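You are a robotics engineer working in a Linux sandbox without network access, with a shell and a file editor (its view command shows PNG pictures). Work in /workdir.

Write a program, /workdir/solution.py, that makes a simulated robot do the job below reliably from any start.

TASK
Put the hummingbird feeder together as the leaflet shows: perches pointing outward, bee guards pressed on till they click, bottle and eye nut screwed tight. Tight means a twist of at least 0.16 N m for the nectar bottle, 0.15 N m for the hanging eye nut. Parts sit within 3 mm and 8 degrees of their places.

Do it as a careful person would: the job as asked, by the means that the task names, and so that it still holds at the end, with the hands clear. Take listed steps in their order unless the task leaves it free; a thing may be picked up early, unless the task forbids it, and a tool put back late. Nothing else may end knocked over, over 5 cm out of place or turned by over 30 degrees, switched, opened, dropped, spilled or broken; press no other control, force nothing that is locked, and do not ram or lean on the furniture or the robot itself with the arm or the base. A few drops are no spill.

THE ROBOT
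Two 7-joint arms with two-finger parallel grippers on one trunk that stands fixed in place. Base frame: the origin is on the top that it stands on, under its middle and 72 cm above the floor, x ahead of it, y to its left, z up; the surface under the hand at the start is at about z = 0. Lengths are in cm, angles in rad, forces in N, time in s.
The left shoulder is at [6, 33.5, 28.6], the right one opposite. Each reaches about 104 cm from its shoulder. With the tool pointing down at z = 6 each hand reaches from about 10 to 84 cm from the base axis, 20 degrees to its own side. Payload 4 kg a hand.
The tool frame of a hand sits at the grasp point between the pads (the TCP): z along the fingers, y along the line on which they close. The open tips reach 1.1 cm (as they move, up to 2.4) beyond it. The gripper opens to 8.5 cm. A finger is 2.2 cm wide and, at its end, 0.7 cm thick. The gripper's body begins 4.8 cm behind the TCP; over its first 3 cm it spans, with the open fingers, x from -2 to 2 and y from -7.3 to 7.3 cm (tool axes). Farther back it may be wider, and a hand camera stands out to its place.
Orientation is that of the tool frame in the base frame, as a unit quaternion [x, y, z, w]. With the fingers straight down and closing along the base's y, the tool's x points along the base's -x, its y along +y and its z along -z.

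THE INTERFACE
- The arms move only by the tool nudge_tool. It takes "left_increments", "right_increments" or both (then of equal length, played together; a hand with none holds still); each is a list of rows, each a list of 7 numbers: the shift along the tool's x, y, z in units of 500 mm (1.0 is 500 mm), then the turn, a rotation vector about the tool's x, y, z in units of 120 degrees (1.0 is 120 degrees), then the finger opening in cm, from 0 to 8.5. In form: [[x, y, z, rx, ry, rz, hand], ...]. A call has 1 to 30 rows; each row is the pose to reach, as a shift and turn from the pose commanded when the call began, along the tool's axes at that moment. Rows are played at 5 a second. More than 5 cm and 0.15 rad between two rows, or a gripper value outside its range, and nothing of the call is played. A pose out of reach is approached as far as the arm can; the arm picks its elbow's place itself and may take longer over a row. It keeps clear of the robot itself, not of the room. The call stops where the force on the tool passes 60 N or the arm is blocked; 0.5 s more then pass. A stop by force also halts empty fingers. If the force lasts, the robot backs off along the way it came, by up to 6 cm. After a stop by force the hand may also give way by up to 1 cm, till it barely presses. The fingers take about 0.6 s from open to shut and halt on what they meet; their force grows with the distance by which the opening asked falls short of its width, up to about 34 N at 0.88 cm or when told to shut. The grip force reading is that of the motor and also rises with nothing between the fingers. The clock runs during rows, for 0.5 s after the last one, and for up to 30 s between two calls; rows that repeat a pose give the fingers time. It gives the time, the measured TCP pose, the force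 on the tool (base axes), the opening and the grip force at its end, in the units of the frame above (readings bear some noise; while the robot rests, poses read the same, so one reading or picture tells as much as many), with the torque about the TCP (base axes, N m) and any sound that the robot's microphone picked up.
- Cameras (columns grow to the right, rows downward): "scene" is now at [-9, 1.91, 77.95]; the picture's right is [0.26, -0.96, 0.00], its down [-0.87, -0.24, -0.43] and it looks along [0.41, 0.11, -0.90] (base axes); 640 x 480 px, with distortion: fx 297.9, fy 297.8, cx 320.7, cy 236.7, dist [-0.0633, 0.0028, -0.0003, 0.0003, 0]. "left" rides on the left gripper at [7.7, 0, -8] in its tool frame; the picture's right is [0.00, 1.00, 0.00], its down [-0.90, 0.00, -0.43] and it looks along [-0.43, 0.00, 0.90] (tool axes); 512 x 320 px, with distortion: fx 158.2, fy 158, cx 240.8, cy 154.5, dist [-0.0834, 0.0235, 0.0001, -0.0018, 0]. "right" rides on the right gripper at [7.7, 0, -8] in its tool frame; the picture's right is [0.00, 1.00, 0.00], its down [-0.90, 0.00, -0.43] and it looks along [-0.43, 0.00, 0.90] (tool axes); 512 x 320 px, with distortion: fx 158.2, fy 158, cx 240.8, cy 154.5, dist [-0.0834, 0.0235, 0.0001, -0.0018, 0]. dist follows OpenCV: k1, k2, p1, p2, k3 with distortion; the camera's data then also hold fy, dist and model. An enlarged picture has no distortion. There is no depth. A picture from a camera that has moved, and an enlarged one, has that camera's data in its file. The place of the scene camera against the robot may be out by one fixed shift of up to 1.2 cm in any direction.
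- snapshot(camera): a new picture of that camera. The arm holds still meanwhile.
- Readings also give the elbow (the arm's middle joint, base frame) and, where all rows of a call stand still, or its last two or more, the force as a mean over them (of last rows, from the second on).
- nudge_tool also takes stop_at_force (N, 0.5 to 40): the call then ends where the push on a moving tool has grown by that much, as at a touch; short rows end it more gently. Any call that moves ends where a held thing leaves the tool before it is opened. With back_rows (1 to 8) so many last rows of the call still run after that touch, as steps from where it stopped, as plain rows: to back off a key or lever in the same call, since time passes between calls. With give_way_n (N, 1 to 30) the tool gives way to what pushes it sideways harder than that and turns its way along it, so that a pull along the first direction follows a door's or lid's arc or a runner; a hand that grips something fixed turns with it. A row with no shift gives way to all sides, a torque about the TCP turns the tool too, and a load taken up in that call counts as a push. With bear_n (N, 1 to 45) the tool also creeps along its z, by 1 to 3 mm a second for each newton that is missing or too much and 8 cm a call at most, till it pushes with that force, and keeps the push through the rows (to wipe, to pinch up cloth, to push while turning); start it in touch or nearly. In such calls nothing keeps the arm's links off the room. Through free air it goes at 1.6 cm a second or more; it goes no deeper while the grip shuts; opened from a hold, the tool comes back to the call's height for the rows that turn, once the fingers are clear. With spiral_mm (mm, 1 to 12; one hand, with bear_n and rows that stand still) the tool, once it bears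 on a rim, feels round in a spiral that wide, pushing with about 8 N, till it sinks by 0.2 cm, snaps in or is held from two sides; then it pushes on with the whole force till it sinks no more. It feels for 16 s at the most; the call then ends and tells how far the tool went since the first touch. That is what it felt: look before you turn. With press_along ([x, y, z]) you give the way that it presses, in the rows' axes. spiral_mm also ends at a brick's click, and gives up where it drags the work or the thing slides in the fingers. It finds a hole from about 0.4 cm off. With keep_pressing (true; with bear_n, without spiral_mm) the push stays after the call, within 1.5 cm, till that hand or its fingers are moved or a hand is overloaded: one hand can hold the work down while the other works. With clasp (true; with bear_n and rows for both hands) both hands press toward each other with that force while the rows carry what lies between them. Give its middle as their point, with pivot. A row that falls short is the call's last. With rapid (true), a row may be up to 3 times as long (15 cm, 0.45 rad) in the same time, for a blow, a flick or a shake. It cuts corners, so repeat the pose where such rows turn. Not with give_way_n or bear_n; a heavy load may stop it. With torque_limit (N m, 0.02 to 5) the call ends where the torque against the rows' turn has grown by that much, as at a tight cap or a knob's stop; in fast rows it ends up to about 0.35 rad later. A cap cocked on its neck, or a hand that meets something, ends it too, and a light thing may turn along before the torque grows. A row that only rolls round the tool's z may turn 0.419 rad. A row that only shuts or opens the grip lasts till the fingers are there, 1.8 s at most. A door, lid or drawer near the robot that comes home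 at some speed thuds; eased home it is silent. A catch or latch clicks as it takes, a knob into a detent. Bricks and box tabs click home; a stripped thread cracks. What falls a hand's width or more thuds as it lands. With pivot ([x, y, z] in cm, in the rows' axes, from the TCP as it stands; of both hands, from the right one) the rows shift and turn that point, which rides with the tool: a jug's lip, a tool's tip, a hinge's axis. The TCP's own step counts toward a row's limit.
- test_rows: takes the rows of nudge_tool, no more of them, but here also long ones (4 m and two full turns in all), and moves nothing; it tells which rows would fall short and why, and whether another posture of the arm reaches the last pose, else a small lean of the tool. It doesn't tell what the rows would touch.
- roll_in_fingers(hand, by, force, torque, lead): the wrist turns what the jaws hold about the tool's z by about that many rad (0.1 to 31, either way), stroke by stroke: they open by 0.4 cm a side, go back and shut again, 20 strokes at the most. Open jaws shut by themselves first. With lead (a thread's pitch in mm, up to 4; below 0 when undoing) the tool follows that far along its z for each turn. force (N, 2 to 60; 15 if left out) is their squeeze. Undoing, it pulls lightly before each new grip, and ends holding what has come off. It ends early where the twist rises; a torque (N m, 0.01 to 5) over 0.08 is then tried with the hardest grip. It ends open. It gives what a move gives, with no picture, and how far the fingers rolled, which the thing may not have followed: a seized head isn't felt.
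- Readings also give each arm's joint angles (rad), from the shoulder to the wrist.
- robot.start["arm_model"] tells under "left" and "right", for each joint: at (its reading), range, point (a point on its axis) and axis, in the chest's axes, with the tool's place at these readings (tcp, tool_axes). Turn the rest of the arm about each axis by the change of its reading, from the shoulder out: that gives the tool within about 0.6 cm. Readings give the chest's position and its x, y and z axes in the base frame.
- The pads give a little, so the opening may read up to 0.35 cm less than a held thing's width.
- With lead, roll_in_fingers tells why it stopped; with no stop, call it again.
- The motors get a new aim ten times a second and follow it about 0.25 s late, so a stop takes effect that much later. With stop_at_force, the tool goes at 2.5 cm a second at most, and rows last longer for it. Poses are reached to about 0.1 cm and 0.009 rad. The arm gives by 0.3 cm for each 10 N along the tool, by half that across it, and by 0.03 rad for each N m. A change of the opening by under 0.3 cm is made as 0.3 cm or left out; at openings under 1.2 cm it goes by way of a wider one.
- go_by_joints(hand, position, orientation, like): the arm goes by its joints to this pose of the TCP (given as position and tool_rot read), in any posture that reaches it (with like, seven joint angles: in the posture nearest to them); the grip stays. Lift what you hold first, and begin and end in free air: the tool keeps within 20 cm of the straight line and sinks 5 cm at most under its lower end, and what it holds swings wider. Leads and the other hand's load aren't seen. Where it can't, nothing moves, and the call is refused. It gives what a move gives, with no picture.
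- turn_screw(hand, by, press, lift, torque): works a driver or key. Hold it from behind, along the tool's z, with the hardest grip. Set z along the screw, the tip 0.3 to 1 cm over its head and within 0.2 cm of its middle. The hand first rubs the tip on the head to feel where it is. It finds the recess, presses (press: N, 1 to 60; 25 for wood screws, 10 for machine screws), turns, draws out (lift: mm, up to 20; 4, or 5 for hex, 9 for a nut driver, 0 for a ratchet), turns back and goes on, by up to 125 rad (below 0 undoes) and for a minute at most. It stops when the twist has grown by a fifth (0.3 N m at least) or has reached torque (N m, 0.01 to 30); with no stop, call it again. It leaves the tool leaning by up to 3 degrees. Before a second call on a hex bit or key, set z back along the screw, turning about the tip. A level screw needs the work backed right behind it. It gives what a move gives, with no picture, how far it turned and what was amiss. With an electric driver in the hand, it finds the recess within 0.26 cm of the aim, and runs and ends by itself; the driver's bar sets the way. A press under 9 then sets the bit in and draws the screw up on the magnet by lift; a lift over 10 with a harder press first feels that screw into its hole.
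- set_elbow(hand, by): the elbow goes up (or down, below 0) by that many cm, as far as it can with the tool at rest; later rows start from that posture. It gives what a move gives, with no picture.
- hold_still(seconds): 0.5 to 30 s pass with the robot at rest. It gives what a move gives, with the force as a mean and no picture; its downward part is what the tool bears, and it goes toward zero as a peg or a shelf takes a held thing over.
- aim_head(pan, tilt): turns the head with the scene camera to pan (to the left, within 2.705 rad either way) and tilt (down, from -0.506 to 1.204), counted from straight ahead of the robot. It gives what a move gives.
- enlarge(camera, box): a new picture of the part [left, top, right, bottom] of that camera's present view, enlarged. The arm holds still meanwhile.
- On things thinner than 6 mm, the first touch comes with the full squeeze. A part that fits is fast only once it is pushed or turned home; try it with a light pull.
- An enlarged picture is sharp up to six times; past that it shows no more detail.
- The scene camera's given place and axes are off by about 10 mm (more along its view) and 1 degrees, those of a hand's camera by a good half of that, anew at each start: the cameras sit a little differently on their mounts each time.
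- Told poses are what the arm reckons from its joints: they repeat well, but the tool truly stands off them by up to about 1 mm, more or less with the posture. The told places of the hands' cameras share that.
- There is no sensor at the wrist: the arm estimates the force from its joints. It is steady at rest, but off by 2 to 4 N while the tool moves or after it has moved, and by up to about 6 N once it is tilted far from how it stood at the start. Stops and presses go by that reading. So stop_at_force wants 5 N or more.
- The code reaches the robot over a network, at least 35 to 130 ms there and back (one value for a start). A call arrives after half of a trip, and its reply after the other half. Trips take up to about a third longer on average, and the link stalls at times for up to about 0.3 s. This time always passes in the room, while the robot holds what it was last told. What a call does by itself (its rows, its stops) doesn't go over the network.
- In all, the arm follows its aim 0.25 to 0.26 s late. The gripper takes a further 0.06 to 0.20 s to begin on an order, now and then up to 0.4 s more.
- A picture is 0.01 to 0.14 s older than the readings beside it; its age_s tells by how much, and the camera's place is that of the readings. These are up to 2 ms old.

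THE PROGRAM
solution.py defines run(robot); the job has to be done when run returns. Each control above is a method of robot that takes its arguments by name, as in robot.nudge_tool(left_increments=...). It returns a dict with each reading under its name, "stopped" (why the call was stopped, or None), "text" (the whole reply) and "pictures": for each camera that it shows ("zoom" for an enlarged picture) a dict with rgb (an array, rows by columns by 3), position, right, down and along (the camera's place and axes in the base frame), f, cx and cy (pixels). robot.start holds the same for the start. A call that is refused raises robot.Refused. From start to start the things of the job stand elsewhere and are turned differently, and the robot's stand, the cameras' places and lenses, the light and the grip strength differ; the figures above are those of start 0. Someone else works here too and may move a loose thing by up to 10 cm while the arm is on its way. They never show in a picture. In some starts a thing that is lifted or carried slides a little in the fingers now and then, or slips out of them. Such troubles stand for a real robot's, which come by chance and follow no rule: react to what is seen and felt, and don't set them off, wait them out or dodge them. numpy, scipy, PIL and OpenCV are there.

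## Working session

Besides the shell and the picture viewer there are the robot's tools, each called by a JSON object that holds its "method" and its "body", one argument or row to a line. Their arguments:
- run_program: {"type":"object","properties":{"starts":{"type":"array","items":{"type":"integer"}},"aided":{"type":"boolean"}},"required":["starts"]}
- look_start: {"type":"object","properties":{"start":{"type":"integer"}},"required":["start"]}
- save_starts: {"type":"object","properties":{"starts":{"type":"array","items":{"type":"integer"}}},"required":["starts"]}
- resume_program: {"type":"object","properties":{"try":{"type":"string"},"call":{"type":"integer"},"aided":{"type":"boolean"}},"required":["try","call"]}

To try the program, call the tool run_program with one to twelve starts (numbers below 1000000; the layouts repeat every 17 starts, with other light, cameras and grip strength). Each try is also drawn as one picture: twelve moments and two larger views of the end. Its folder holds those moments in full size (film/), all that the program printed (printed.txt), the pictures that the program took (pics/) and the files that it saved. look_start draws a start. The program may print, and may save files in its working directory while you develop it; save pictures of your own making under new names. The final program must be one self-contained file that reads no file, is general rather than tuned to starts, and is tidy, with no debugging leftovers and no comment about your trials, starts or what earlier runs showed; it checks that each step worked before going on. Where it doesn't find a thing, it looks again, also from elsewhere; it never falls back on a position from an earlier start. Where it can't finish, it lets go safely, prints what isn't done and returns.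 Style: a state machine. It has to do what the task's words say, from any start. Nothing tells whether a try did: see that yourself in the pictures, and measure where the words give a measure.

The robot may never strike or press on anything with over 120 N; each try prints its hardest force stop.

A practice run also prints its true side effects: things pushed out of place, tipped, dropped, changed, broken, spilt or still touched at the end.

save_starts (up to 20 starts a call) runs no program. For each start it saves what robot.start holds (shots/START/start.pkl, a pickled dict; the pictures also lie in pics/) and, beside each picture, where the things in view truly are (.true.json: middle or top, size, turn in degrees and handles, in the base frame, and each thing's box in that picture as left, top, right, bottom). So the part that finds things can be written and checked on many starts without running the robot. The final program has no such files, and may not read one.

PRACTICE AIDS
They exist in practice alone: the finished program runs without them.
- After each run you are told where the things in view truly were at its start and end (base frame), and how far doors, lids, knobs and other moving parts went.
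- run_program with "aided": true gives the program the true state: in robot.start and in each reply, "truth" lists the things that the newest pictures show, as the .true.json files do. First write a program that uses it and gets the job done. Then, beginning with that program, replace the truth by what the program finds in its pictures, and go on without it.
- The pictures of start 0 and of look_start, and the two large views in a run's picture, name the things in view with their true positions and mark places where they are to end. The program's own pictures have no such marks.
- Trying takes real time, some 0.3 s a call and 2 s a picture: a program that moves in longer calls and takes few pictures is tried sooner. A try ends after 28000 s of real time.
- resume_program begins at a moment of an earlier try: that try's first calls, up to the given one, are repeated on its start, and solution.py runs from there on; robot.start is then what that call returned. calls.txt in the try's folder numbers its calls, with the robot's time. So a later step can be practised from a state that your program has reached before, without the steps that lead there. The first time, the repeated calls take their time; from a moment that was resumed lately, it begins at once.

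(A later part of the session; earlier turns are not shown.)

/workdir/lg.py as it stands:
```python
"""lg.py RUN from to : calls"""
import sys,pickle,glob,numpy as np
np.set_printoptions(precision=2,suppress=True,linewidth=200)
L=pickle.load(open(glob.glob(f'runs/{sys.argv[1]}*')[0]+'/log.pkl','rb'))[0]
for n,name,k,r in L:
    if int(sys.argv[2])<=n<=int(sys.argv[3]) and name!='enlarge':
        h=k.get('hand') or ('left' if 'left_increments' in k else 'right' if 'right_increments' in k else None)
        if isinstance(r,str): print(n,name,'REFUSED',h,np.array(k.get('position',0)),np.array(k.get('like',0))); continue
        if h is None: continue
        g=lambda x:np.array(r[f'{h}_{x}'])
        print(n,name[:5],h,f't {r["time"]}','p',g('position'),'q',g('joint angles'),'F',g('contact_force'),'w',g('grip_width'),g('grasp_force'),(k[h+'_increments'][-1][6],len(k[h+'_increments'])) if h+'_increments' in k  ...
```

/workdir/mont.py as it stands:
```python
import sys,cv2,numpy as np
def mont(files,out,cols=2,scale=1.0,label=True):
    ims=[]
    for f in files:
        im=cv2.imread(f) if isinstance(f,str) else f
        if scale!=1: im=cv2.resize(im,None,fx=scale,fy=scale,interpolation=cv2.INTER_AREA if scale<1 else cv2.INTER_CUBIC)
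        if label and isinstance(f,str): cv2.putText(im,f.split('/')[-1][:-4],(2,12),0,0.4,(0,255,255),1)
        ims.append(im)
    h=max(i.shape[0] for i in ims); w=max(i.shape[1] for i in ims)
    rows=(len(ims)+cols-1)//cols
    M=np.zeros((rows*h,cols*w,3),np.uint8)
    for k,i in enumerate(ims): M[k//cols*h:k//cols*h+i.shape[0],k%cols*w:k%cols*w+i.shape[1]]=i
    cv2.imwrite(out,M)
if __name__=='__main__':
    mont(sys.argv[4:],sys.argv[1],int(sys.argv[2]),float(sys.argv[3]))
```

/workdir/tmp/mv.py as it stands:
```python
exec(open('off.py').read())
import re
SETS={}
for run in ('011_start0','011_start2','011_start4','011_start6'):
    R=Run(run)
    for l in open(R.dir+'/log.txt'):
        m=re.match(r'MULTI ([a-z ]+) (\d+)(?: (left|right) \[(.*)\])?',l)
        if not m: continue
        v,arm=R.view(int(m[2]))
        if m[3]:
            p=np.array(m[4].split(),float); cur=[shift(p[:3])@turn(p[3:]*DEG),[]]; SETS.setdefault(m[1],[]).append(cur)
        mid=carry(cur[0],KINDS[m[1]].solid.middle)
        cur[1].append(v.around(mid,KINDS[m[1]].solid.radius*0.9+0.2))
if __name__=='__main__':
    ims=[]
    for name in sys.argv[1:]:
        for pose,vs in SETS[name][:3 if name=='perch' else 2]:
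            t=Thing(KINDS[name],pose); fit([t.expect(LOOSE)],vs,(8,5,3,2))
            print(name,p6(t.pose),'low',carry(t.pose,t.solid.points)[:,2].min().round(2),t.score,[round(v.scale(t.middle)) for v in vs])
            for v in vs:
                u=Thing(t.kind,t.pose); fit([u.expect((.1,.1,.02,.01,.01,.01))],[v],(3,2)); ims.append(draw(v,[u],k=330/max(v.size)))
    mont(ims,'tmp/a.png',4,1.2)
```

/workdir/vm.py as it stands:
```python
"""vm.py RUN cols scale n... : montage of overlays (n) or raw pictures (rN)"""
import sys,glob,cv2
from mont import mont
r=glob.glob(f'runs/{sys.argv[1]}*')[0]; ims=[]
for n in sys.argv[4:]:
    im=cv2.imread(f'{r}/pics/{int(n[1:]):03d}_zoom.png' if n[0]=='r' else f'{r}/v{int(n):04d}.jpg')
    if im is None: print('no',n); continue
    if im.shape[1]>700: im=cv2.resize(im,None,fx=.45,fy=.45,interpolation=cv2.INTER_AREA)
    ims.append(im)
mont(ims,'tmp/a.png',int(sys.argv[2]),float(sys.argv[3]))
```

```bash
cd /workdir && sed -n '/\[70\]/,/\[76\]/p' runs/013_start6/log.txt | grep -v 'None$' | cut -c1-190 | head -60; python lg.py 013_start6 380 402 | cut -c1-170; grep -n 'nut' runs/013_start0/log.txt | head
```

```text
[70] #368 t=662 cpu=154 w=1702 make_plan eye nut [44.   -0.07  0.09] tilt 0 s 0.77
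   transfer left seat 0 0 0.16 lean 0>0 w 0.47 open 2.3 2.3 to [28.93 18.7  17.42] tilt 0
[71] #368 t=662 cpu=154 w=1702 pick 
   372 track True [ 0.   -0.01  0.02 -0.17 -0.58 -0.51] z 0.09 s 0.89
[72] #376 t=674 cpu=154 w=1721 carry 
   379 measure_load True [ 0.03  0.06 -0.02  0.45  0.08  0.01] s 0.90 w 0.47 y 0.11
   380 track_feeder True [ 0.01  0.03  0.    0.07 -0.31 -0.18] s [0.69 0.71]
[73] #380 t=679 cpu=156 w=1733 insert 
   383 measure_load True [ 0.02 -0.   -0.01  0.1   0.3   0.15] s 0.85 w 0.47 y 0.11
    local [-0.05 -0.03  0.01] 0.59 0.00
   385 nudge_tool stopped in row 7 (left hand): the force on the tool changed by as much as was asked; the commanded pose now li 
   386 nudge_tool  {'the left tool went since the first touch': [-0.27, -0.11, -0.01]}
    spiral [-0.06 -0.07  1.11] -> [-0.33 -0.19  1.11]
   388 track_feeder False [0. 0. 0. 0. 0. 0.] s [0.29 0.3 ]
   391 measure_load True [-0.    0.01 -0.03 -0.17 -0.62 -0.06] s 0.84 w 0.47 y 0.11
    local [ 0.04  0.15 -0.02] 0.31 0.00
   393 nudge_tool stopped in row 6 (left hand): the force on the tool changed by as much as was asked; the commanded pose now li 
   394 nudge_tool  {'the left tool went since the first touch': [-0.01, 0.07, -0.04]}
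    spiral [-0.03 -0.06  1.21] -> [-0.03  0.07  1.15]
   396 track_feeder False [0. 0. 0. 0. 0. 0.] s [0.27 0.34]
   399 measure_load True [-0.01  0.   -0.02 -0.1  -0.37  0.01] s 0.84 w 0.47 y 0.11
    local [ 0.07  0.03 -0.02] 0.32 0.00
   401 nudge_tool stopped in row 6 (left hand): the force on the tool changed by as much as was asked; the commanded pose now li 
   402 nudge_tool  {'the left tool went since the first touch': [0.24, 0.49, 0.0]}
    spiral [-0.02 -0.03  1.2 ] -> [0.22 0.43 1.13]
   404 track_feeder False [0. 0. 0. 0. 0. 0.] s [0.26 0.26]
TROUBLE the eye nut does not go onto its seat
[74] #404 t=753 cpu=160 w=2073 recover 
[75] #404 t=753 cpu=160 w=2073 replan 
[76] #404 t=753 cpu=160 w=2073 carry 
381 nudge left t 680.7 p [28.9 18.6 24.8] q [ 0.62 -0.01  0.06  2.08  0.01  1.08  1.58] F [ 0.2 -1.4  0. ] w 0.47 33.6 (0.0, 2) 
384 nudge left t 683.5 p [28.85 18.65 22.84] q [0.62 0.01 0.06 2.12 0.   1.01 1.59] F [ 1.  -1.3  0.7] w 0.47 33.2 (0.0, 2) 
385 nudge left t 685.6 p [28.87 18.56 22.4 ] q [0.62 0.02 0.06 2.13 0.01 0.99 1.57] F [-0.8 -0.4  1.5] w 0.47 33.4 (0.0, 10) stopped in row 7 (left hand): 
386 nudge left t 702.6 p [28.59 18.45 22.4 ] q [0.6  0.02 0.03 2.14 0.01 0.99 1.56] F [ 0.8 -2.2  7.3] w 0.47 33.1 (0.0, 5) 
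387 nudge left t 703.8 p [28.44 18.63 24.07] q [ 0.6  -0.01  0.03  2.1   0.01  1.06  1.57] F [ 0.1 -1.  -2.8] w 0.47 33.6 (0.0, 3) 
389 nudge left t 705.2 p [28.96 18.65 24.84] q [ 0.6  -0.01  0.03  2.08  0.01  1.08  1.57] F [-0.1 -0.4 -2.1] w 0.47 33.6 (0.0, 1) 
392 nudge left t 708.1 p [28.91 18.62 22.84] q [0.59 0.01 0.03 2.13 0.   1.   1.59] F [-0.2 -0.6 -1.6] w 0.47 33.6 (0.0, 2) 
393 nudge left t 709.9 p [28.91 18.59 22.47] q [ 0.58  0.02  0.04  2.13 -0.01  0.99  1.6 ] F [-0.4 -0.6 -1.1] w 0.47 33.4 (0.0, 10) stopped in row 6 (left hand): 
394 nudge left t 726.9 p [28.89 18.72 22.41] q [ 0.57  0.02  0.02  2.14 -0.    0.99  1.6 ] F [ 0.2 -0.1  7.3] w 0.47 33.8 (0.0, 5) 
395 nudge left t 728.0 p [28.87 18.75 24.05] q [ 0.57 -0.01  0.02  2.1  -0.    1.05  1.6 ] F [-0.3 -1.6 -2.9] w 0.47 33.7 (0.0, 3) 
397 nudge left t 729.6 p [29.03 18.62 24.82] q [ 0.56 -0.01  0.02  2.07 -0.01  1.08  1.61] F [-0.6 -0.3 -2.5] w 0.47 33.8 (0.0, 1) 
400 nudge left t 732.6 p [28.93 18.66 22.8 ] q [ 0.56  0.02  0.02  2.12 -0.01  1.01  1.6 ] F [-1.8  1.  -2. ] w 0.47 33.0 (0.0, 2) 
401 nudge left t 734.4 p [28.92 18.62 22.44] q [ 0.56  0.02  0.02  2.13 -0.01  0.99  1.59] F [-1.8  1.6 -0.9] w 0.47 33.7 (0.0, 10) stopped in row 6 (left hand): 
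402 nudge left t 751.5 p [29.15 19.07 22.37] q [ 0.55  0.02  0.01  2.13 -0.    0.99  1.61] F [-2.5  0.5  8.5] w 0.47 33.3 (0.0, 5) 
```

```bash
cd /workdir && python vm.py 013_start6 2 1.5 383 388 396 404 2>&1 | tail -2; python lg.py 013_start6 403 425 | cut -c1-190
```

```text
403 nudge left t 752.7 p [29.22 19.09 24.1 ] q [ 0.55 -0.01  0.01  2.09 -0.01  1.05  1.61] F [-1.1 -0.7 -1.3] w 0.47 33.8 (0.0, 3) 
405 go_by left t 756.0 p [49.33  3.81 22.36] q [ 0.57  0.56 -0.04  1.36  0.03  1.21  1.67] F [ 0.8 -0.1  3.2] w 0.47 33.1  stopped (left hand): the force
406 go_by left t 757.5 p [52.64  1.11 22.36] q [ 0.59  0.66 -0.01  1.19  0.01  1.28  1.7 ] F [-1.3 -0.7  2.6] w 0.47 33.9  stopped (left hand): the force
407 go_by left t 759.0 p [54.64 -1.03 22.36] q [ 0.6   0.73 -0.01  1.06  0.01  1.33  1.71] F [-1.9 -0.5  4.1] w 0.47 34.2  stopped (left hand): the force
408 nudge left t 760.1 p [54.74 -0.98 22.39] q [ 0.6   0.73 -0.01  1.05  0.01  1.34  1.71] F [-1.4 -0.1  2.4] w 0.47 33.7 (0.0, 30) stopped in row 3 (left hand): 
409 nudge left t 761.2 p [54.85 -1.06 22.4 ] q [ 0.6   0.72 -0.02  1.07  0.01  1.32  1.71] F [-0.6 -1.3  2.8] w 2.02 0.2 (2.0, 1) 
410 nudge left t 762.8 p [54.74 -0.96 27.4 ] q [ 0.6   0.7  -0.02  0.95  0.01  1.46  1.71] F [-0.5 -0.5 -0.5] w 2.02 0.0 (2.0, 5) 
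411 go_by left t 765.7 p [47.29 32.89 67.2 ] q [ 0.   -0.1   0.    1.   -0.    1.5   1.71] F [ 1.5 -1.3  1.6] w 2.02 0.0  
```

View /workdir/tmp/a.png

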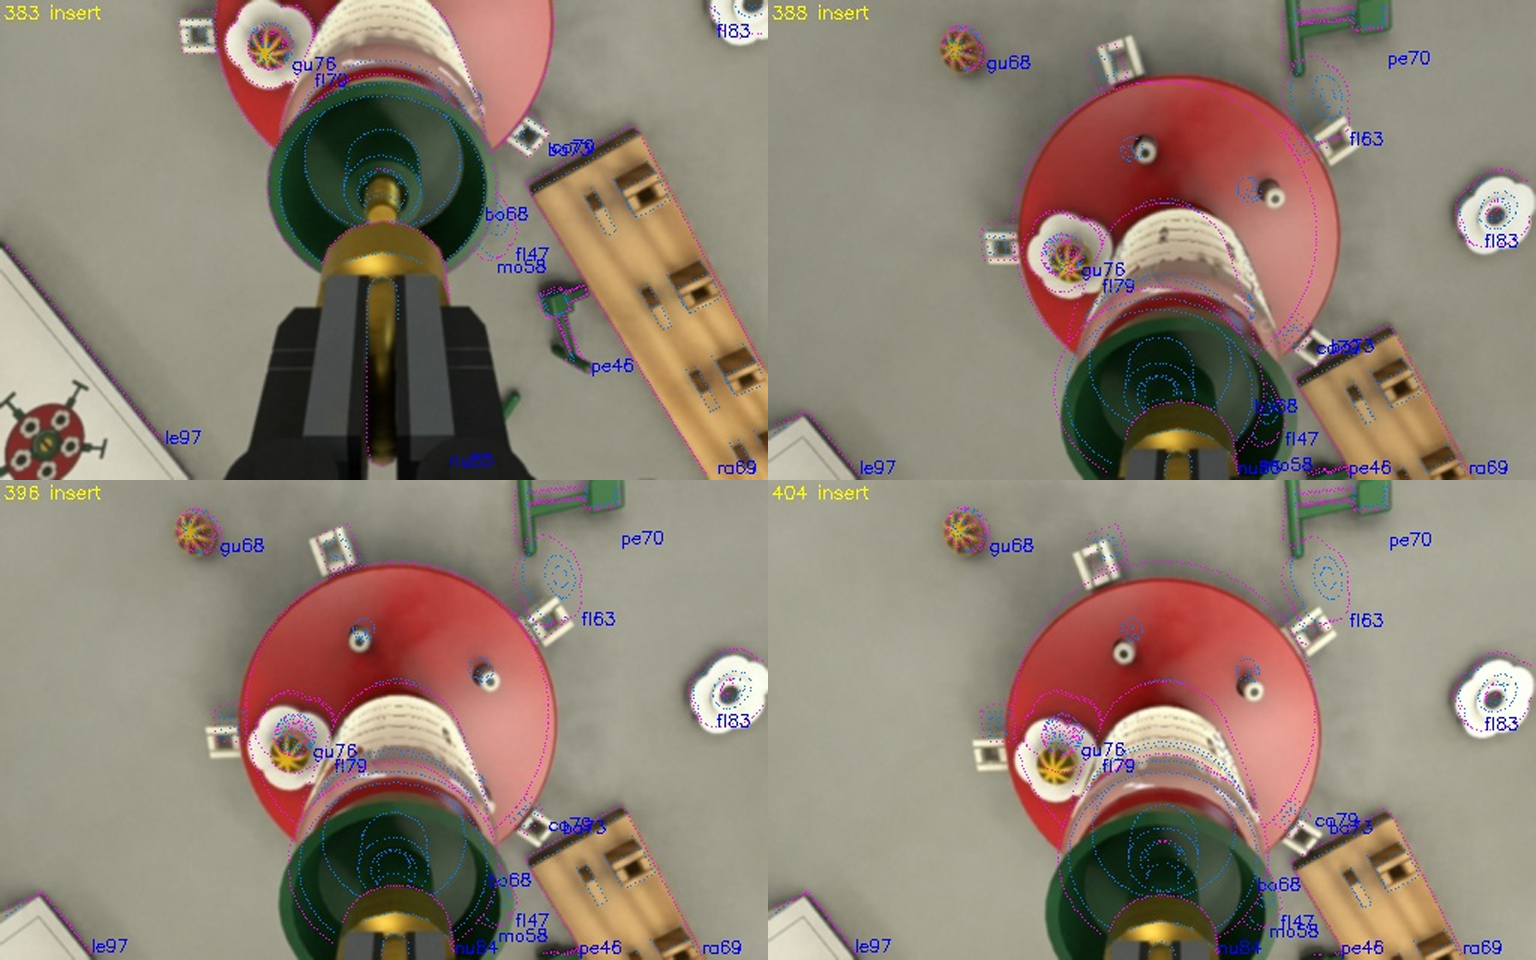

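```bash
cd /workdir && cat src/d_kin.py | sed -n 1,176p; cat ed.py
```

```text
# ---------------------------------------------------------------- kinematics

class Chain:
    """Forward and inverse kinematics of one arm, for many postures at once."""

    def __init__(self, model, chest):
        self.point = carry(chest, model["point"])
        self.axis = unit(np.array(model["axis"]) @ chest[:3, :3].T)
        axes = Rotation.from_matrix(np.array(model["tool_axes"]).T).as_matrix()
        self.tool = chest @ frame(axes, model["tcp"])
        self.tool, self.point, self.axis = self.forward(-np.array(model["at"]))
        self.low, self.high = np.array(model["range"]).T
        self.high[3] -= 0.07
        self.shoulder = self.point[1]
        self.upper, self.fore = np.diff(self.point[[1, 3, 5], 2])
        self.hand = self.tool[2, 3] - self.point[5, 2]
        self.sense = np.sign(self.axis.sum(axis=1))

    def forward(self, q):
        """Tool pose, joint points and joint axes."""
        q = np.asarray(q, float)
        rot = np.broadcast_to(np.eye(3), q.shape[:-1] + (3, 3))
        pos = np.zeros(q.shape[:-1] + (3,))
        points, axes = [], []
        for k in range(7):
            skew = cross(np.eye(3), self.axis[k])
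            value = q[..., k, None, None]
            points.append(rot @ self.point[k] + pos)
            axes.append(rot @ self.axis[k])
            rot = rot @ (np.eye(3) + np.sin(value) * skew + (1 - np.cos(value)) * (skew @ skew))
            pos = points[-1] - rot @ self.point[k]
        tool = np.zeros(q.shape[:-1] + (4, 4))
        tool[..., :3, :3] = rot @ self.tool[:3, :3]
        tool[..., :3, 3] = rot @ self.tool[:3, 3] + pos
        tool[..., 3, 3] = 1
        return tool, np.stack(points, -2), np.stack(axes, -2)

    def settle(self, q, target, rounds=3):
        """Least-motion steps toward the target, as the arm takes them; also the miss."""
        for last in [False] * rounds + [True]:
            tool, points, axes = self.forward(q)
            twist = 0.5 * sum(cross(tool[..., :3, k], target[..., :3, k]) for k in range(3))
            error = np.concatenate([(target[..., :3, 3] - tool[..., :3, 3]) / 100, twist], -1)
            if last:
                return q, 100 * norm(error[..., :3]) + 20 * norm(twist)
            jac = np.concatenate([cross(axes, tool[..., None, :3, 3] - points) / 100, axes], -1)
            square = np.swapaxes(jac, -1, -2) @ jac + 1e-5 * np.eye(6)
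            q = q + np.clip((jac @ np.linalg.solve(square, error[..., None]))[..., 0], -0.4, 0.4)

    def slack(self, q):
        """How far the nearest joint is from its end."""
        return np.minimum(q - self.low, self.high - q).min(axis=-1)

    def within_reach(self, wrists):
        distance = norm(wrists - self.shoulder)
        return (distance > 25) & (distance < self.upper + self.fore - 0.15)

    def postures(self, targets, swivels=(0.0, 0.45, -0.45, 0.9, -0.9)):
        """Elbow-up postures that reach the targets: the target's index and the joint angles."""
        targets = np.asarray(targets)
        wrist = (targets[:, :3, 3] - self.hand * targets[:, :3, 2] - self.shoulder)[:, None]
        cosine = (norm(wrist) ** 2 - self.upper ** 2 - self.fore ** 2) / (2 * self.upper * self.fore)
        q = np.zeros((len(targets), len(swivels), 7))
        q[..., 2] = swivels
        q[..., 3] = np.arccos(np.clip(cosine, -1, 0.995))
        out = self.fore * np.sin(q[..., 3])
        ahead, aside = out * np.cos(q[..., 2]), out * np.sin(q[..., 2])
        up = self.upper + self.fore * np.cos(q[..., 3])
        rise = np.clip(wrist[..., 2] / np.hypot(ahead, up), -1, 1)
        q[..., 1] = np.arccos(rise) - np.arctan2(ahead, up)
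        reach = ahead * np.cos(q[..., 1]) + up * np.sin(q[..., 1])
        q[..., 0] = wrap(np.arctan2(wrist[..., 1], wrist[..., 0]) - np.arctan2(aside, reach))
        index = np.repeat(np.arange(len(targets)), len(swivels))
        near = cosine[index, 0] < 1.02
        q, index = q.reshape(-1, 7)[near], index[near]
        if not len(q):
            return index, q
        bare = self.forward(q * self.sense)[0][:, :3, :3] @ self.tool[:3, :3].T
        rest = np.swapaxes(bare, 1, 2) @ targets[index, :3, :3] @ self.tool[:3, :3].T
        q[:, 4] = np.arctan2(rest[:, 1, 2], rest[:, 0, 2])
        q[:, 5] = np.arccos(np.clip(rest[:, 2, 2], -1, 1))
        q[:, 6] = np.arctan2(rest[:, 2, 1], -rest[:, 2, 0])
        flipped = wrap(q * [1, 1, 1, 1, 1, -1, 1] + [0, 0, 0, 0, PI, 0, PI])
        q, index = np.vstack([q, flipped]) * self.sense, np.tile(index, 2)
        natural = (self.slack(q) > -0.05) & (np.abs(q[:, 4]) < 2.3)
        q, index = q[natural], index[natural]
        q, miss = self.settle(q, targets[index], 4)
        good = (miss < 0.05) & (self.slack(q) > 0.04)
        return index[good], q[good]

    def follow(self, q, poses):
        """The postures that the arm passes along a list of poses, and whether it manages."""
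        path, good = [], True
        for pose in poses:
            after, miss = self.settle(q, pose)
            good = good & (miss < 0.1) & (self.slack(after) > 0.03)
            good = good & (np.abs(after - q).max(axis=-1) < 0.45)
            q = after
            path.append(q)
        return np.array(path), good



# ---------------------------------------------------------------- the robot's body, as balls (x, y, z, radius)

OPEN = 8.5


def tip_reach(opening):
    """How far the finger tips stand beyond the tool point."""
    return np.sqrt(5.715 ** 2 - (opening / 2 - 0.55) ** 2) - 3.27


def beads(start, end, radius, count):
    return [(*point, radius) for point in np.linspace(start, end, count)]


def finger_balls(opening):
    """Both fingers' last 4 cm, in the tool frame."""
    y, z = opening / 2, tip_reach(opening)
    one = [ball for back in (0.36, 0.9, 1.45) for ball in beads((-0.77, y + 0.36, z - back), (0.77, y + 0.36, z - back), 0.41, 4)]
    one += [(x, y + 0.65, z - back, 0.72) for x in (-0.55, 0.55) for back in (2.2, 3.0)]
    return np.vstack([one, np.multiply(one, (1, -1, 1, 1))])


@functools.lru_cache(None)
def hand_balls(opening):
    """The hand with its fingers and cameras, in the tool frame."""
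    y, z, shut = opening / 2, tip_reach(opening), 1 - opening / OPEN
    knuckle, elbow = np.array([0, y + 2.4, z - 5.2]), np.array([0, 6.2 - 0.7 * shut, -8.7 + 2.3 * shut])
    one = [(x, y + 1.0, z - 4.2, 1.1) for x in (-0.95, 0.95)] + beads(knuckle, elbow, 1.45, 3)
    one += [(x, y / 2 + 1.1, z / 2 - 6.1, 1.4) for x in (-0.95, 0.95)] + [(0, 1.6, -8.9, 3.3)]
    one += [(-4.0, 1.0, -10.8, 2.2), (-4.0, 1.0, -13.8, 2.2), (5.9, 3.2, -15.8, 2.5)]
    middle = [(0, 0, -11.6, 4.6), (0, 0, -15.5, 4.6), (5.9, 0, -15.8, 2.5), (5.3, 0, -10.8, 1.6), (8.4, 0, -9.6, 2.5)]
    return np.vstack([finger_balls(opening), one, np.multiply(one, (1, -1, 1, 1)), middle])


@functools.lru_cache(None)
def hand_screens(opening):
    """Solids that stand for the hand where its own camera sees it, in the tool frame."""
    y, z = opening / 2, tip_reach(opening)
    sideways = frame(np.column_stack([Y, Z, X]))
    links = [([(y + 0.75, z - 0.9), (y + 0.3, z - 0.9), (y + 0.3, z - 4.6), (y + 1.45, z - 4.6), (y + 1.4, z - 2.0)], 1.15),
             ([(y + 1.4, z - 3.5), (y, z - 3.8), (0.6 * y, -8), (7.4, -8), (y + 3.2, z - 4.7)], 1.2),
             ([(y + 1.4, z - 3.9), (y, z - 3.9), (0.6, -7.8), (2.1, -7.8)], 2.0)]
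    meshes = [block((-1.13, 1.13), (y - 0.03, y + 0.75), (z - 3.8, z + 0.03))]
    meshes += [placed(sideways, prism(outline, -half, half)) for outline, half in links]
    meshes += [placed(turn(Z * PI), mesh) for mesh in meshes] + [block((-3.2, 3.2), (-2.5, 2.5), (-8, -6.2))]
    return [Solid(mesh, spacing=20) for mesh in meshes]


def moved_balls(poses, balls):
    centres = carry(poses, balls[:, :3])
    return np.concatenate([centres, np.broadcast_to(balls[:, 3:], (*centres.shape[:-1], 1))], -1)


def link_balls(points):
    """The upper arm, the forearm and the wrist, from the joint points."""
    shoulder, elbow, wrist, flange = (points[..., k, None, :] for k in (1, 3, 5, 6))
    links = [(shoulder, elbow, np.linspace(0.35, 1, 6), 6.6), (elbow, wrist, np.linspace(0.2, 1, 6), 5.4),
             (wrist, flange, np.array([0.5, 1.0]), 4.6)]
    return np.concatenate([np.concatenate([start + (end - start) * shares[:, None],
                                           np.full((*points.shape[:-2], len(shares), 1), radius)], -1)
                           for start, end, shares, radius in links], -2)


def column_balls(chain):
    """An arm's fixed foot and its shoulder."""
    x, y, z = chain.shoulder
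    return np.array(beads((x, y, 0), (x, y, 18), 4.85, 10) + beads((x - 3.5, y, 1), (x - 3.5, y, 7), 3.0, 3)
                    + [(x, y, z - 5, 5.8), (x, y, z + 1, 6.4)])


MAST = np.array([(0, 0, 0.5, 5.3), (0, 0, 3.5, 5.3), (0, 0, 7, 4.8), (-8, 0, 10, 4.0), (-12, 0, 78, 9.0)]
                + beads((-5, 0, 10.5), (4.8, 0, 10.5), 3.4, 5) + beads((0, 0, 12), (-16.5, 0, 76), 2.6, 24))
def sub(f,a,b,n=1):
    import glob
    f=glob.glob(f'/workdir/src/{f}_*.py')[0] if len(f)==1 else f
    s=open(f).read(); assert s.count(a)>=1,(f,a); open(f,'w').write(s.replace(a,b,n))
def between(f,a,b,new):
    import glob
    f=glob.glob(f'/workdir/src/{f}_*.py')[0] if len(f)==1 else f
    s=open(f).read(); i=s.index(a); j=s.index(b,i+1) if b else len(s); open(f,'w').write(s[:i]+new+s[j:])
```

```bash
cd /workdir && grep -v 'None$' runs/013_start0/log.txt | sed -n '/\[41\]/,$p' | grep -v 'track_feeder True\|spun' | cut -c1-150 | head -50; echo; grep -v 'None$' runs/013_start13/log.txt | sed -n '/bottle/,$p' | cut -c1-150 | head -70
```

```text
[41] #187 t=375 cpu=101 w=815 screw 
     195 shut p [28.33 17.14 14.67] q7 -2.58 F [-1.2 -1.4  1.2] T [ 0.28 -0.33  0.03] w 5.52
     196 tot 0.68 p [28.46 17.13 14.63] q7 -1.94 F [-0.9  1.8 10.9] T [ 0.19 -0.32  0.02] w 5.52
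     197 tot 1.37 p [28.42 16.95 14.62] q7 -1.28 F [-1.4 -2.  10.8] T [ 0.23 -0.13 -0.03] w 5.52
     198 tot 2.05 p [28.36 16.84 14.59] q7 -0.65 F [ 0.2 -2.1 11.1] T [0.03 0.03 0.  ] w 5.52
     199 tot 2.73 p [28.16 16.89 14.55] q7 -0.01 F [-0.1 -2.1 11.3] T [ 0.   -0.37 -0.03] w 5.52
     200 tot 3.42 p [28.01 17.04 14.49] q7 0.62 F [-2.1 -3.2 11.5] T [-0.13 -0.2  -0.17] w 5.52
     201 tot 4.11 p [27.93 17.24 14.46] q7 1.25 F [-1.5 -4.5 11.3] T [ 0.13 -0.08 -0.15] w 5.52
     207 shut p [27.96 17.5  14.47] q7 -2.59 F [-1.3 -0.8  1.4] T [ 0.02 -0.38  0.01] w 5.55
     208 tot 4.79 p [28.   17.52 14.43] q7 -1.93 F [-3.2 -2.1  9.9] T [ 0.14 -0.35 -0.05] w 5.55
     209 tot 5.47 p [28.01 17.52 14.41] q7 -1.28 F [-0.5 -1.4  8.3] T [ 0.22 -0.22  0.  ] w 5.55
     210 tot 6.15 p [28.02 17.49 14.37] q7 -0.64 F [ 0.9 -1.5 10.7] T [ 0.08 -0.16 -0.1 ] w 5.55
     211 tot 6.84 p [27.98 17.47 14.33] q7 -0.01 F [ 0.8 -1.9 10.1] T [-0.04 -0.28 -0.04] w 5.55
     212 tot 7.52 p [27.88 17.51 14.33] q7 0.62 F [-0.5 -1.6 10.5] T [ 0.12 -0.52  0.06] w 5.55
     213 tot 8.20 p [27.81 17.56 14.28] q7 1.24 F [-0.7 -2.2 10.8] T [-0.16 -0.26 -0.07] w 5.55
     219 shut p [27.93 17.74 14.53] q7 -2.58 F [-1.4 -1.4  0. ] T [ 0.19 -0.53 -0.08] w 5.61
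     220 tot 8.89 p [27.96 17.75 14.5 ] q7 -1.94 F [-0.8  1.  12. ] T [ 0.18 -0.18 -0.05] w 5.61
     221 tot 9.57 p [27.97 17.57 14.46] q7 -1.29 F [-0.8  0.9 11.6] T [-0.01 -0.13 -0.06] w 5.61
     223 tot 10.25 p [27.91 17.51 14.42] q7 -0.65 F [ 0.6 -2.5 10.6] T [ 0.34 -0.18  0.02] w 5.61
     225 tot 10.93 p [27.66 17.45 14.41] q7 0.01 F [ 0.1 -2.1 10.5] T [ 0.22 -0.4  -0.12] w 5.61
     227 tot 11.61 p [27.47 17.59 14.37] q7 0.66 F [ 0.8 -3.1 10.6] T [ 0.11 -0.05 -0.04] w 5.61
     229 tot 12.30 p [27.35 17.81 14.33] q7 1.30 F [-0.3 -3.8 12. ] T [-0.15 -0.09 -0.03] w 5.61
     236 shut p [27.85 17.44 14.7 ] q7 -2.57 F [-0.8 -1.1  0.7] T [ 0.13 -0.24 -0.01] w 5.55
     237 tot 12.98 p [27.92 17.44 14.65] q7 -1.91 F [-4.4 -0.5  9.6] T [ 0.08 -0.24 -0.01] w 5.55
     239 tot 13.67 p [27.89 17.48 14.61] q7 -1.26 F [-2.8 -0.5  8.9] T [ 0.21 -0.27  0.01] w 5.55
     241 tot 14.34 p [28.14 17.46 14.59] q7 -0.62 F [-0.9  1.7 12.4] T [ 0.   -0.21  0.01] w 5.55
     243 tot 15.03 p [28.2  17.26 14.56] q7 0.02 F [ 0.7  0.7 11.6] T [-0.13 -0.23 -0.07] w 5.55
   244 track_feeder False [0. 0. 0. 0. 0. 0.] s [0.39 0.42]
     245 tot 15.71 p [28.16 17.01 14.54] q7 0.63 F [ 0.6 -0.6 11.1] T [-0.06 -0.25 -0.11] w 5.55
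   246 track_feeder False [0. 0. 0. 0. 0. 0.] s [0.39 0.43]
     247 tot 16.39 p [27.74 16.91 14.5 ] q7 1.23 F [ 0.9 -2.1 10.5] T [0.29 0.14 0.01] w 5.55
   248 track_feeder False [0. 0. 0. 0. 0. 0.] s [0.42 0.22]
TROUBLE the bottle does not get tight
[42] #257 t=502 cpu=116 w=1194 recover 
[43] #257 t=502 cpu=116 w=1194 verify 
   259 track_feeder False [0. 0. 0. 0. 0. 0.] s [0.06 0.07]
   260 track_feeder False [0. 0. 0. 0. 0. 0.] s [0.13 0.13]
   261 seated False [ 0.79 -0.49  0.   -0.91 -1.13 -0.01] s 0.13 seen 0.83
   263 seated False [-0.2  -0.37  0.   -0.97 -0.29 -0.  ] s 0.18 seen 1.00
[44] #263 t=511 cpu=121 w=1218 reject 
[45] #263 t=511 cpu=121 w=1218 look bottle [37.24 14.7   2.7 ] tilt 1 s 0.62
[46] #266 t=514 cpu=123 w=1226 choose 
[47] #266 t=514 cpu=123 w=1226 search 
[48] #269 t=519 cpu=128 w=1243 choose 
[49] #269 t=519 cpu=128 w=1243 search 
[50] #272 t=526 cpu=133 w=1263 choose 
[51] #272 t=526 cpu=133 w=1263 search 
[52] #275 t=536 cpu=136 w=1281 choose 
[53] #275 t=536 cpu=136 w=1281 resurvey 
[54] #286 t=544 cpu=145 w=1321 choose 

[43] #180 t=329 cpu=106 w=739 look bottle [ 81.94 -22.6    2.78] tilt 90 s 0.57
[44] #183 t=333 cpu=108 w=748 make_plan bottle [ 82.08 -22.42   2.12] tilt 86 s 0.65
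   transfer right seat 0 0 4.99 lean 46>40 w 5.6 open 7.4 7.4 to [48.72 -6.37  2.  ] tilt 0
[45] #183 t=333 cpu=113 w=754 pick 
   188 track True [ 0.12 -0.1   0.38 -0.49 -2.54 -0.09] z -0.20 s 0.70
[46] #192 t=355 cpu=114 w=794 carry 
  REFUSED go_by_joints it found no way there; nothing moved
   199 measure_load True [  0.19  -0.12   0.14  -8.87  -2.46 -11.37] s 0.63 w 5.47 y -0.09
   200 track_feeder True [-0.02 -0.04 -0.02 -0.13  0.08  0.2 ] s [0.73 0.74]
[47] #200 t=371 cpu=115 w=843 replan 
[48] #200 t=371 cpu=115 w=843 carry 
   203 measure_load True [ 0.    0.07  0.01 -0.02 -0.12  0.35] s 0.61 w 5.47 y -0.05
   204 track_feeder True [-0.02 -0.01  0.01 -0.02 -0.01  0.02] s [0.68 0.7 ]
[49] #204 t=375 cpu=117 w=859 insert 
   207 measure_load True [-0.01 -0.06  0.18  1.12 -0.05 -0.19] s 0.66 w 5.47 y 0.04
    local [0.03 0.01 0.01] 0.62 0.58
   209 nudge_tool stopped in row 12 (right hand): the force on the tool changed by as much as was asked; the commanded pose now  
    release at [0.11 0.02 1.01]
[50] #211 t=386 cpu=118 w=890 verify 
   213 track_feeder True [ 0.14 -0.07  0.01  0.13 -0.01 -0.86] s [0.75 0.67]
   214 seated False [ 0.49 -0.49  0.01 -0.62 -0.2  -0.  ] s 0.30 seen 1.00
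   216 seated False [ 0.42  0.11 -0.    0.07 -0.59 -0.  ] s 0.18 seen 1.00
[51] #216 t=393 cpu=119 w=910 reject 
[52] #216 t=393 cpu=119 w=910 look bottle [48.82 -6.49  2.7 ] tilt 0 s 0.66
[53] #219 t=395 cpu=121 w=916 choose 
[54] #219 t=395 cpu=121 w=916 search 
[55] #222 t=405 cpu=122 w=934 choose 
[56] #222 t=405 cpu=122 w=934 search 
[57] #227 t=416 cpu=123 w=950 choose 
[58] #227 t=416 cpu=123 w=950 search 
[59] #230 t=421 cpu=125 w=961 choose 
[60] #230 t=421 cpu=125 w=961 resurvey 
[61] #241 t=427 cpu=131 w=988 choose 
[62] #241 t=427 cpu=131 w=988 look bottle [57.55 10.22  2.63] tilt 89 s 0.70
[63] #244 t=437 cpu=133 w=1002 make_plan bottle [57.27 10.2   2.56] tilt 89 s 0.64
   transfer left seat 0 0 0.53 lean 29>60 w 5.6 open 7.4 7.4 to [48.82 -6.49  2.  ] tilt 0
[64] #244 t=437 cpu=134 w=1003 pick 
   249 track True [ 0.22 -0.15 -0.07  0.63  0.39 -0.26] z -0.23 s 0.66
[65] #253 t=454 cpu=134 w=1020 carry 
   259 measure_load True [ 0.07  0.14  0.03 -0.13 -0.4   0.31] s 0.62 w 5.47 y 0.12
   260 track_feeder True [ 0.09  0.21 -0.03  0.06 -0.   -0.2 ] s [0.87 0.68]
[66] #260 t=465 cpu=136 w=1035 insert 
   263 measure_load True [ 0.03  0.01  0.15  0.43 -0.61  0.37] s 0.63 w 5.47 y 0.12
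    local [-0.04 -0.08  0.04] 0.77 0.72
   265 nudge_tool stopped in row 9 (left hand): the force on the tool changed by as much as was asked; the commanded pose now li 
   266 nudge_tool  {'the left tool went since the first touch': [0.06, -0.2, -0.47]}
    spiral [-0.01 -0.07  1.36] -> [-0.01 -0.41  0.91]
    release at [-0.01 -0.41  0.91]
[67] #268 t=492 cpu=136 w=1144 verify 
   270 track_feeder True [-0.35 -0.59  0.04 -0.    0.08 -1.36] s [0.68 0.42]
   271 seated False [-0.3  -0.71  0.02 -0.76 -0.11  0.  ] s 0.46 seen 0.99
   274 seated False [ 0.19  0.56 -0.05  0.97  0.38  0.  ] s 0.68 seen 1.00
[68] #274 t=500 cpu=138 w=1168 reject 
[69] #274 t=500 cpu=138 w=1168 look bottle [48.56 -6.86  2.71] tilt 0 s 0.63
[70] #277 t=502 cpu=141 w=1178 choose 
[71] #277 t=502 cpu=141 w=1178 search 
[72] #280 t=509 cpu=142 w=1193 choose 
[73] #280 t=509 cpu=142 w=1193 search 
[74] #283 t=516 cpu=144 w=1208 choose 
[75] #283 t=516 cpu=144 w=1208 search 
[76] #286 t=521 cpu=149 w=1228 choose 
[77] #286 t=521 cpu=149 w=1228 search 
[78] #290 t=534 cpu=153 w=1262 choose 
[79] #290 t=534 cpu=153 w=1262 search 
[80] #294 t=543 cpu=161 w=1284 choose 
[81] #294 t=543 cpu=161 w=1284 search 
[82] #298 t=558 cpu=165 w=1313 choose 
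[83] #298 t=558 cpu=165 w=1313 search 
[84] #302 t=569 cpu=170 w=1347 choose 
[85] #302 t=569 cpu=170 w=1347 search 
```

```bash
cd /workdir && python vm.py 013_start13 4 0.8 207 213 214 216 263 270 271 274 2>&1 | tail -2; python lg.py 013_start13 205 218 | cut -c1-190;  python lg.py 013_start13 264 276 | cut -c1-190; grep -n 'heard' runs/013_start13/log.txt | head
```

```text
205 nudge right t 377.5 p [48.21 -5.98 16.9 ] q [ 0.24  0.79  0.01  1.33 -0.56  1.41 -0.84] F [-0.7  1.1 -1.4] w 5.47 24.6 (0.0, 3) 
208 nudge right t 380.2 p [48.37 -5.96 15.14] q [ 0.24  0.83  0.01  1.33 -0.56  1.39 -0.83] F [ 0.2 -0.2  0.1] w 5.47 25.3 (0.0, 2) 
209 nudge right t 383.2 p [48.45 -5.99 14.13] q [ 0.24  0.84  0.01  1.33 -0.56  1.38 -0.81] F [-1.   0.4  1.3] w 5.47 25.1 (0.0, 12) stopped in row 12 (right hand)
210 nudge right t 384.1 p [48.45 -5.99 14.11] q [ 0.24  0.84  0.01  1.33 -0.56  1.38 -0.81] F [-0.3  0.4  0.9] w 7.49 0.0 (7.3999999999999995, 1) 
211 nudge right t 385.7 p [50.6  -8.16 18.08] q [ 0.2   0.83  0.02  1.22 -0.54  1.51 -0.84] F [-0.7  0.8 -0.4] w 7.49 0.1 (7.3999999999999995, 5) 
215 go_by right t 392.7 p [48.72 -6.74 26.68] q [ 0.58  0.61 -0.04  1.15  0.1   1.54  0.43] F [-0.6  0.8  0.7] w 7.49 0.1  
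217 go_by right t 394.2 p [48.73 -6.75 26.69] q [ 0.58  0.61 -0.04  1.15  0.1   1.54  0.43] F [-0.6  0.7  0.7] w 7.49 0.2  
264 nudge left t 469.6 p [48.67 -6.43 15.2 ] q [ 0.29  0.99  0.    1.3  -1.    1.4  -0.84] F [-1.2  1.1 -1.9] w 5.47 26.8 (0.0, 2) 
265 nudge left t 471.9 p [48.68 -6.5  14.55] q [ 0.29  1.    0.    1.3  -1.    1.39 -0.83] F [-1.8  0.5 -0.1] w 5.47 26.8 (0.0, 11) stopped in row 9 (left hand): 
266 nudge left t 489.1 p [48.74 -6.71 14.1 ] q [ 0.28  1.03 -0.02  1.25 -0.98  1.42 -0.84] F [-2.2 -0.3  5.1] w 5.47 27.4 (0.0, 5) 
267 nudge left t 490.5 p [48.73 -6.71 14.09] q [ 0.28  1.03 -0.02  1.25 -0.98  1.42 -0.83] F [-1.9  0.9 -1.7] w 7.44 0.1 (7.3999999999999995, 1) 
268 nudge left t 492.1 p [51.1  -2.81 16.24] q [ 0.22  1.01  0.    1.2  -0.95  1.5  -0.87] F [-1.2  0.4 -2.4] w 7.44 0.0 (7.3999999999999995, 5) 
272 go_by left t 497.5 p [51.06  5.61 75.94] q [ 0.27  0.26 -0.    0.41 -0.47  1.61 -0.17] F [ 1.5 -1.  -1.7] w 7.44 0.1  
273 go_by left t 499.9 p [48.62 -6.78 26.57] q [0.78 0.87 0.02 0.66 0.04 1.78 0.29] F [ 1.1  0.2 -1. ] w 7.44 0.2  
275 go_by left t 501.4 p [48.63 -6.8  26.47] q [0.78 0.87 0.02 0.67 0.03 1.78 0.29] F [ 1.4 -0.4 -1. ] w 7.44 0.0  
73:   175 nudge_tool  {'heard': 'snap'}
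```

View /workdir/tmp/a.png

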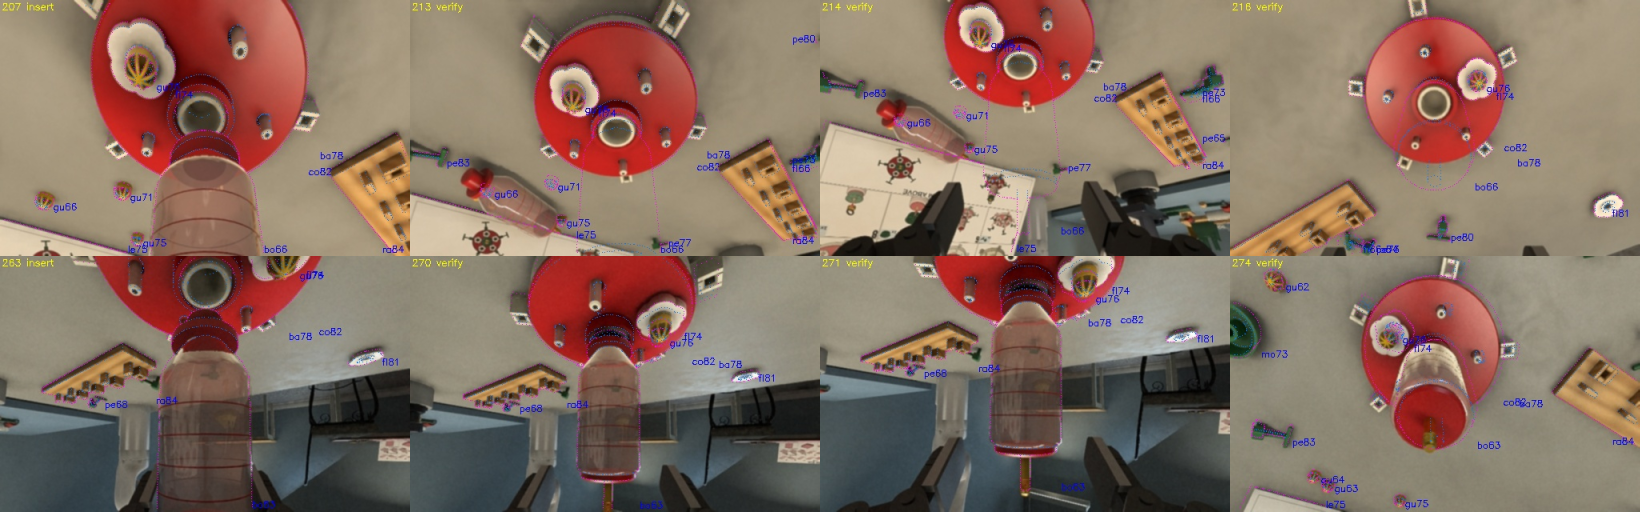

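```bash
cd /workdir && cat tmp/rf.py | head -70; python vm.py 013_start13 2 2.0 207 263 271 274 2>&1 | tail -2
```

```text
import sys
exec(open('tmp/mv.py').read().split("if __name__")[0])
def refine(kind,build,P,sets,steps,rounds=3):
    class K: pass
    def mk(P):
        k=K(); k.solid=Solid(*build(**P),spacing=5); k.inner=kind.inner; return k
    state=[]
    k=mk(P)
    for pose,vs in sets:
        t=Thing(k,pose); fit([t.expect(LOOSE)],vs,(8,5,3,2)); state+= [[v,t.pose] for v in vs]
    def cost(P,keep=False):
        k=mk(P); tot=0
        for s in state:
            t=Thing(k,s[1]); ax=s[0].pose[:3,:3]
            fit([t.expect((.1,.1,.003,.004,.004,.02),ax)],[s[0]],(2.5,))
            o=Outline(s[0],t); off=o.seek(2.0); tot+=np.average(o.trust*np.exp(-.5*(off/1.3)**2),weights=o.weight)
        return tot/len(state)
    for r in range(rounds):
        for name,d in steps.items():
            d=d*(1,.7,.5)[min(r,2)]
            a,b,c=[cost({**P,name:P[name]+x}) for x in (-d,0,d)]
            den=a-2*b+c; P[name]=round(P[name]+d*(np.clip(.5*(a-c)/den,-1,1) if den<0 else np.sign(c-a)),3)
        print(round(cost(P),3),P,flush=True)
        k=mk(P); state=[]
        for pose,vs in sets:
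            t=Thing(k,pose); fit([t.expect(LOOSE)],vs,(8,5,3,2)); state+= [[v,t.pose] for v in vs]; print('   low',carry(t.pose,k.solid.points)[:,2].min().round(2),'tilt',(angle(t.pose[:3,2],Z)/DEG).round(1),end='')
        print()
if sys.argv[1]=='perch':
    def b(hx,hy,h,bv,ph,pl,sw,sh,sz,bx,bl,br,bz):
        return [block((-hx,hx),(-hy,hy),(0,h),bv),block((-ph,ph),(-ph,ph),(-pl,.1),.05),block((0,bx),(-sw,sw),(sz-sh,sz+sh),.07),rod((bx,-bl,bz),(bx,bl,bz),br)]
    refine(PERCH,b,dict(hx=.64,hy=.64,h=1.2,bv=.08,ph=.29,pl=1.3,sw=.25,sh=.25,sz=.62,bx=3.44,bl=1.5,br=.3,bz=.62),SETS['perch'][1:],
      dict(hx=.03,hy=.03,h=.04,bv=.03,ph=.03,pl=.05,sw=.03,sh=.03,sz=.04,bx=.04,bl=.04,br=.025,bz=.04))
if sys.argv[1]=='nut':
    def b(r,h,hr,R,w,cz):
        return [lathe([(0,.9),(hr,.9),(hr,0),(r,0),(r,h),(0,h)]),placed(shift(0,0,cz)@turn(Y*PI/2),hoop(R,w))]
    refine(NUT,b,dict(r=1.19,h=1.12,hr=.5,R=1.2,w=.235,cz=2.6),SETS['eye nut'],dict(r=.03,h=.04,hr=.03,R=.03,w=.02,cz=.04),2)
if sys.argv[1]=='guard':
    def b(ri,ro,h,R,H,w,z):
        arc, around = np.linspace(0, PI, 9)[:, None], np.arange(10) * PI / 5; out = w * np.cos(around)
        rib = skin(np.stack([(R + out) * np.cos(arc), w * np.sin(around) + 0 * arc, z + (H + out) * np.sin(arc)], -1))
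        return [pipe(ri, ro, 0, h)] + [placed(turn(Z * k * PI / 4), rib) for k in range(4)]
    refine(GUARD,b,dict(ri=.79,ro=.85,h=.76,R=.74,H=.85,w=.08,z=.7),SETS['bee guard'][:2],dict(ro=.025,h=.04,R=.03,H=.04,w=.015),2)
```

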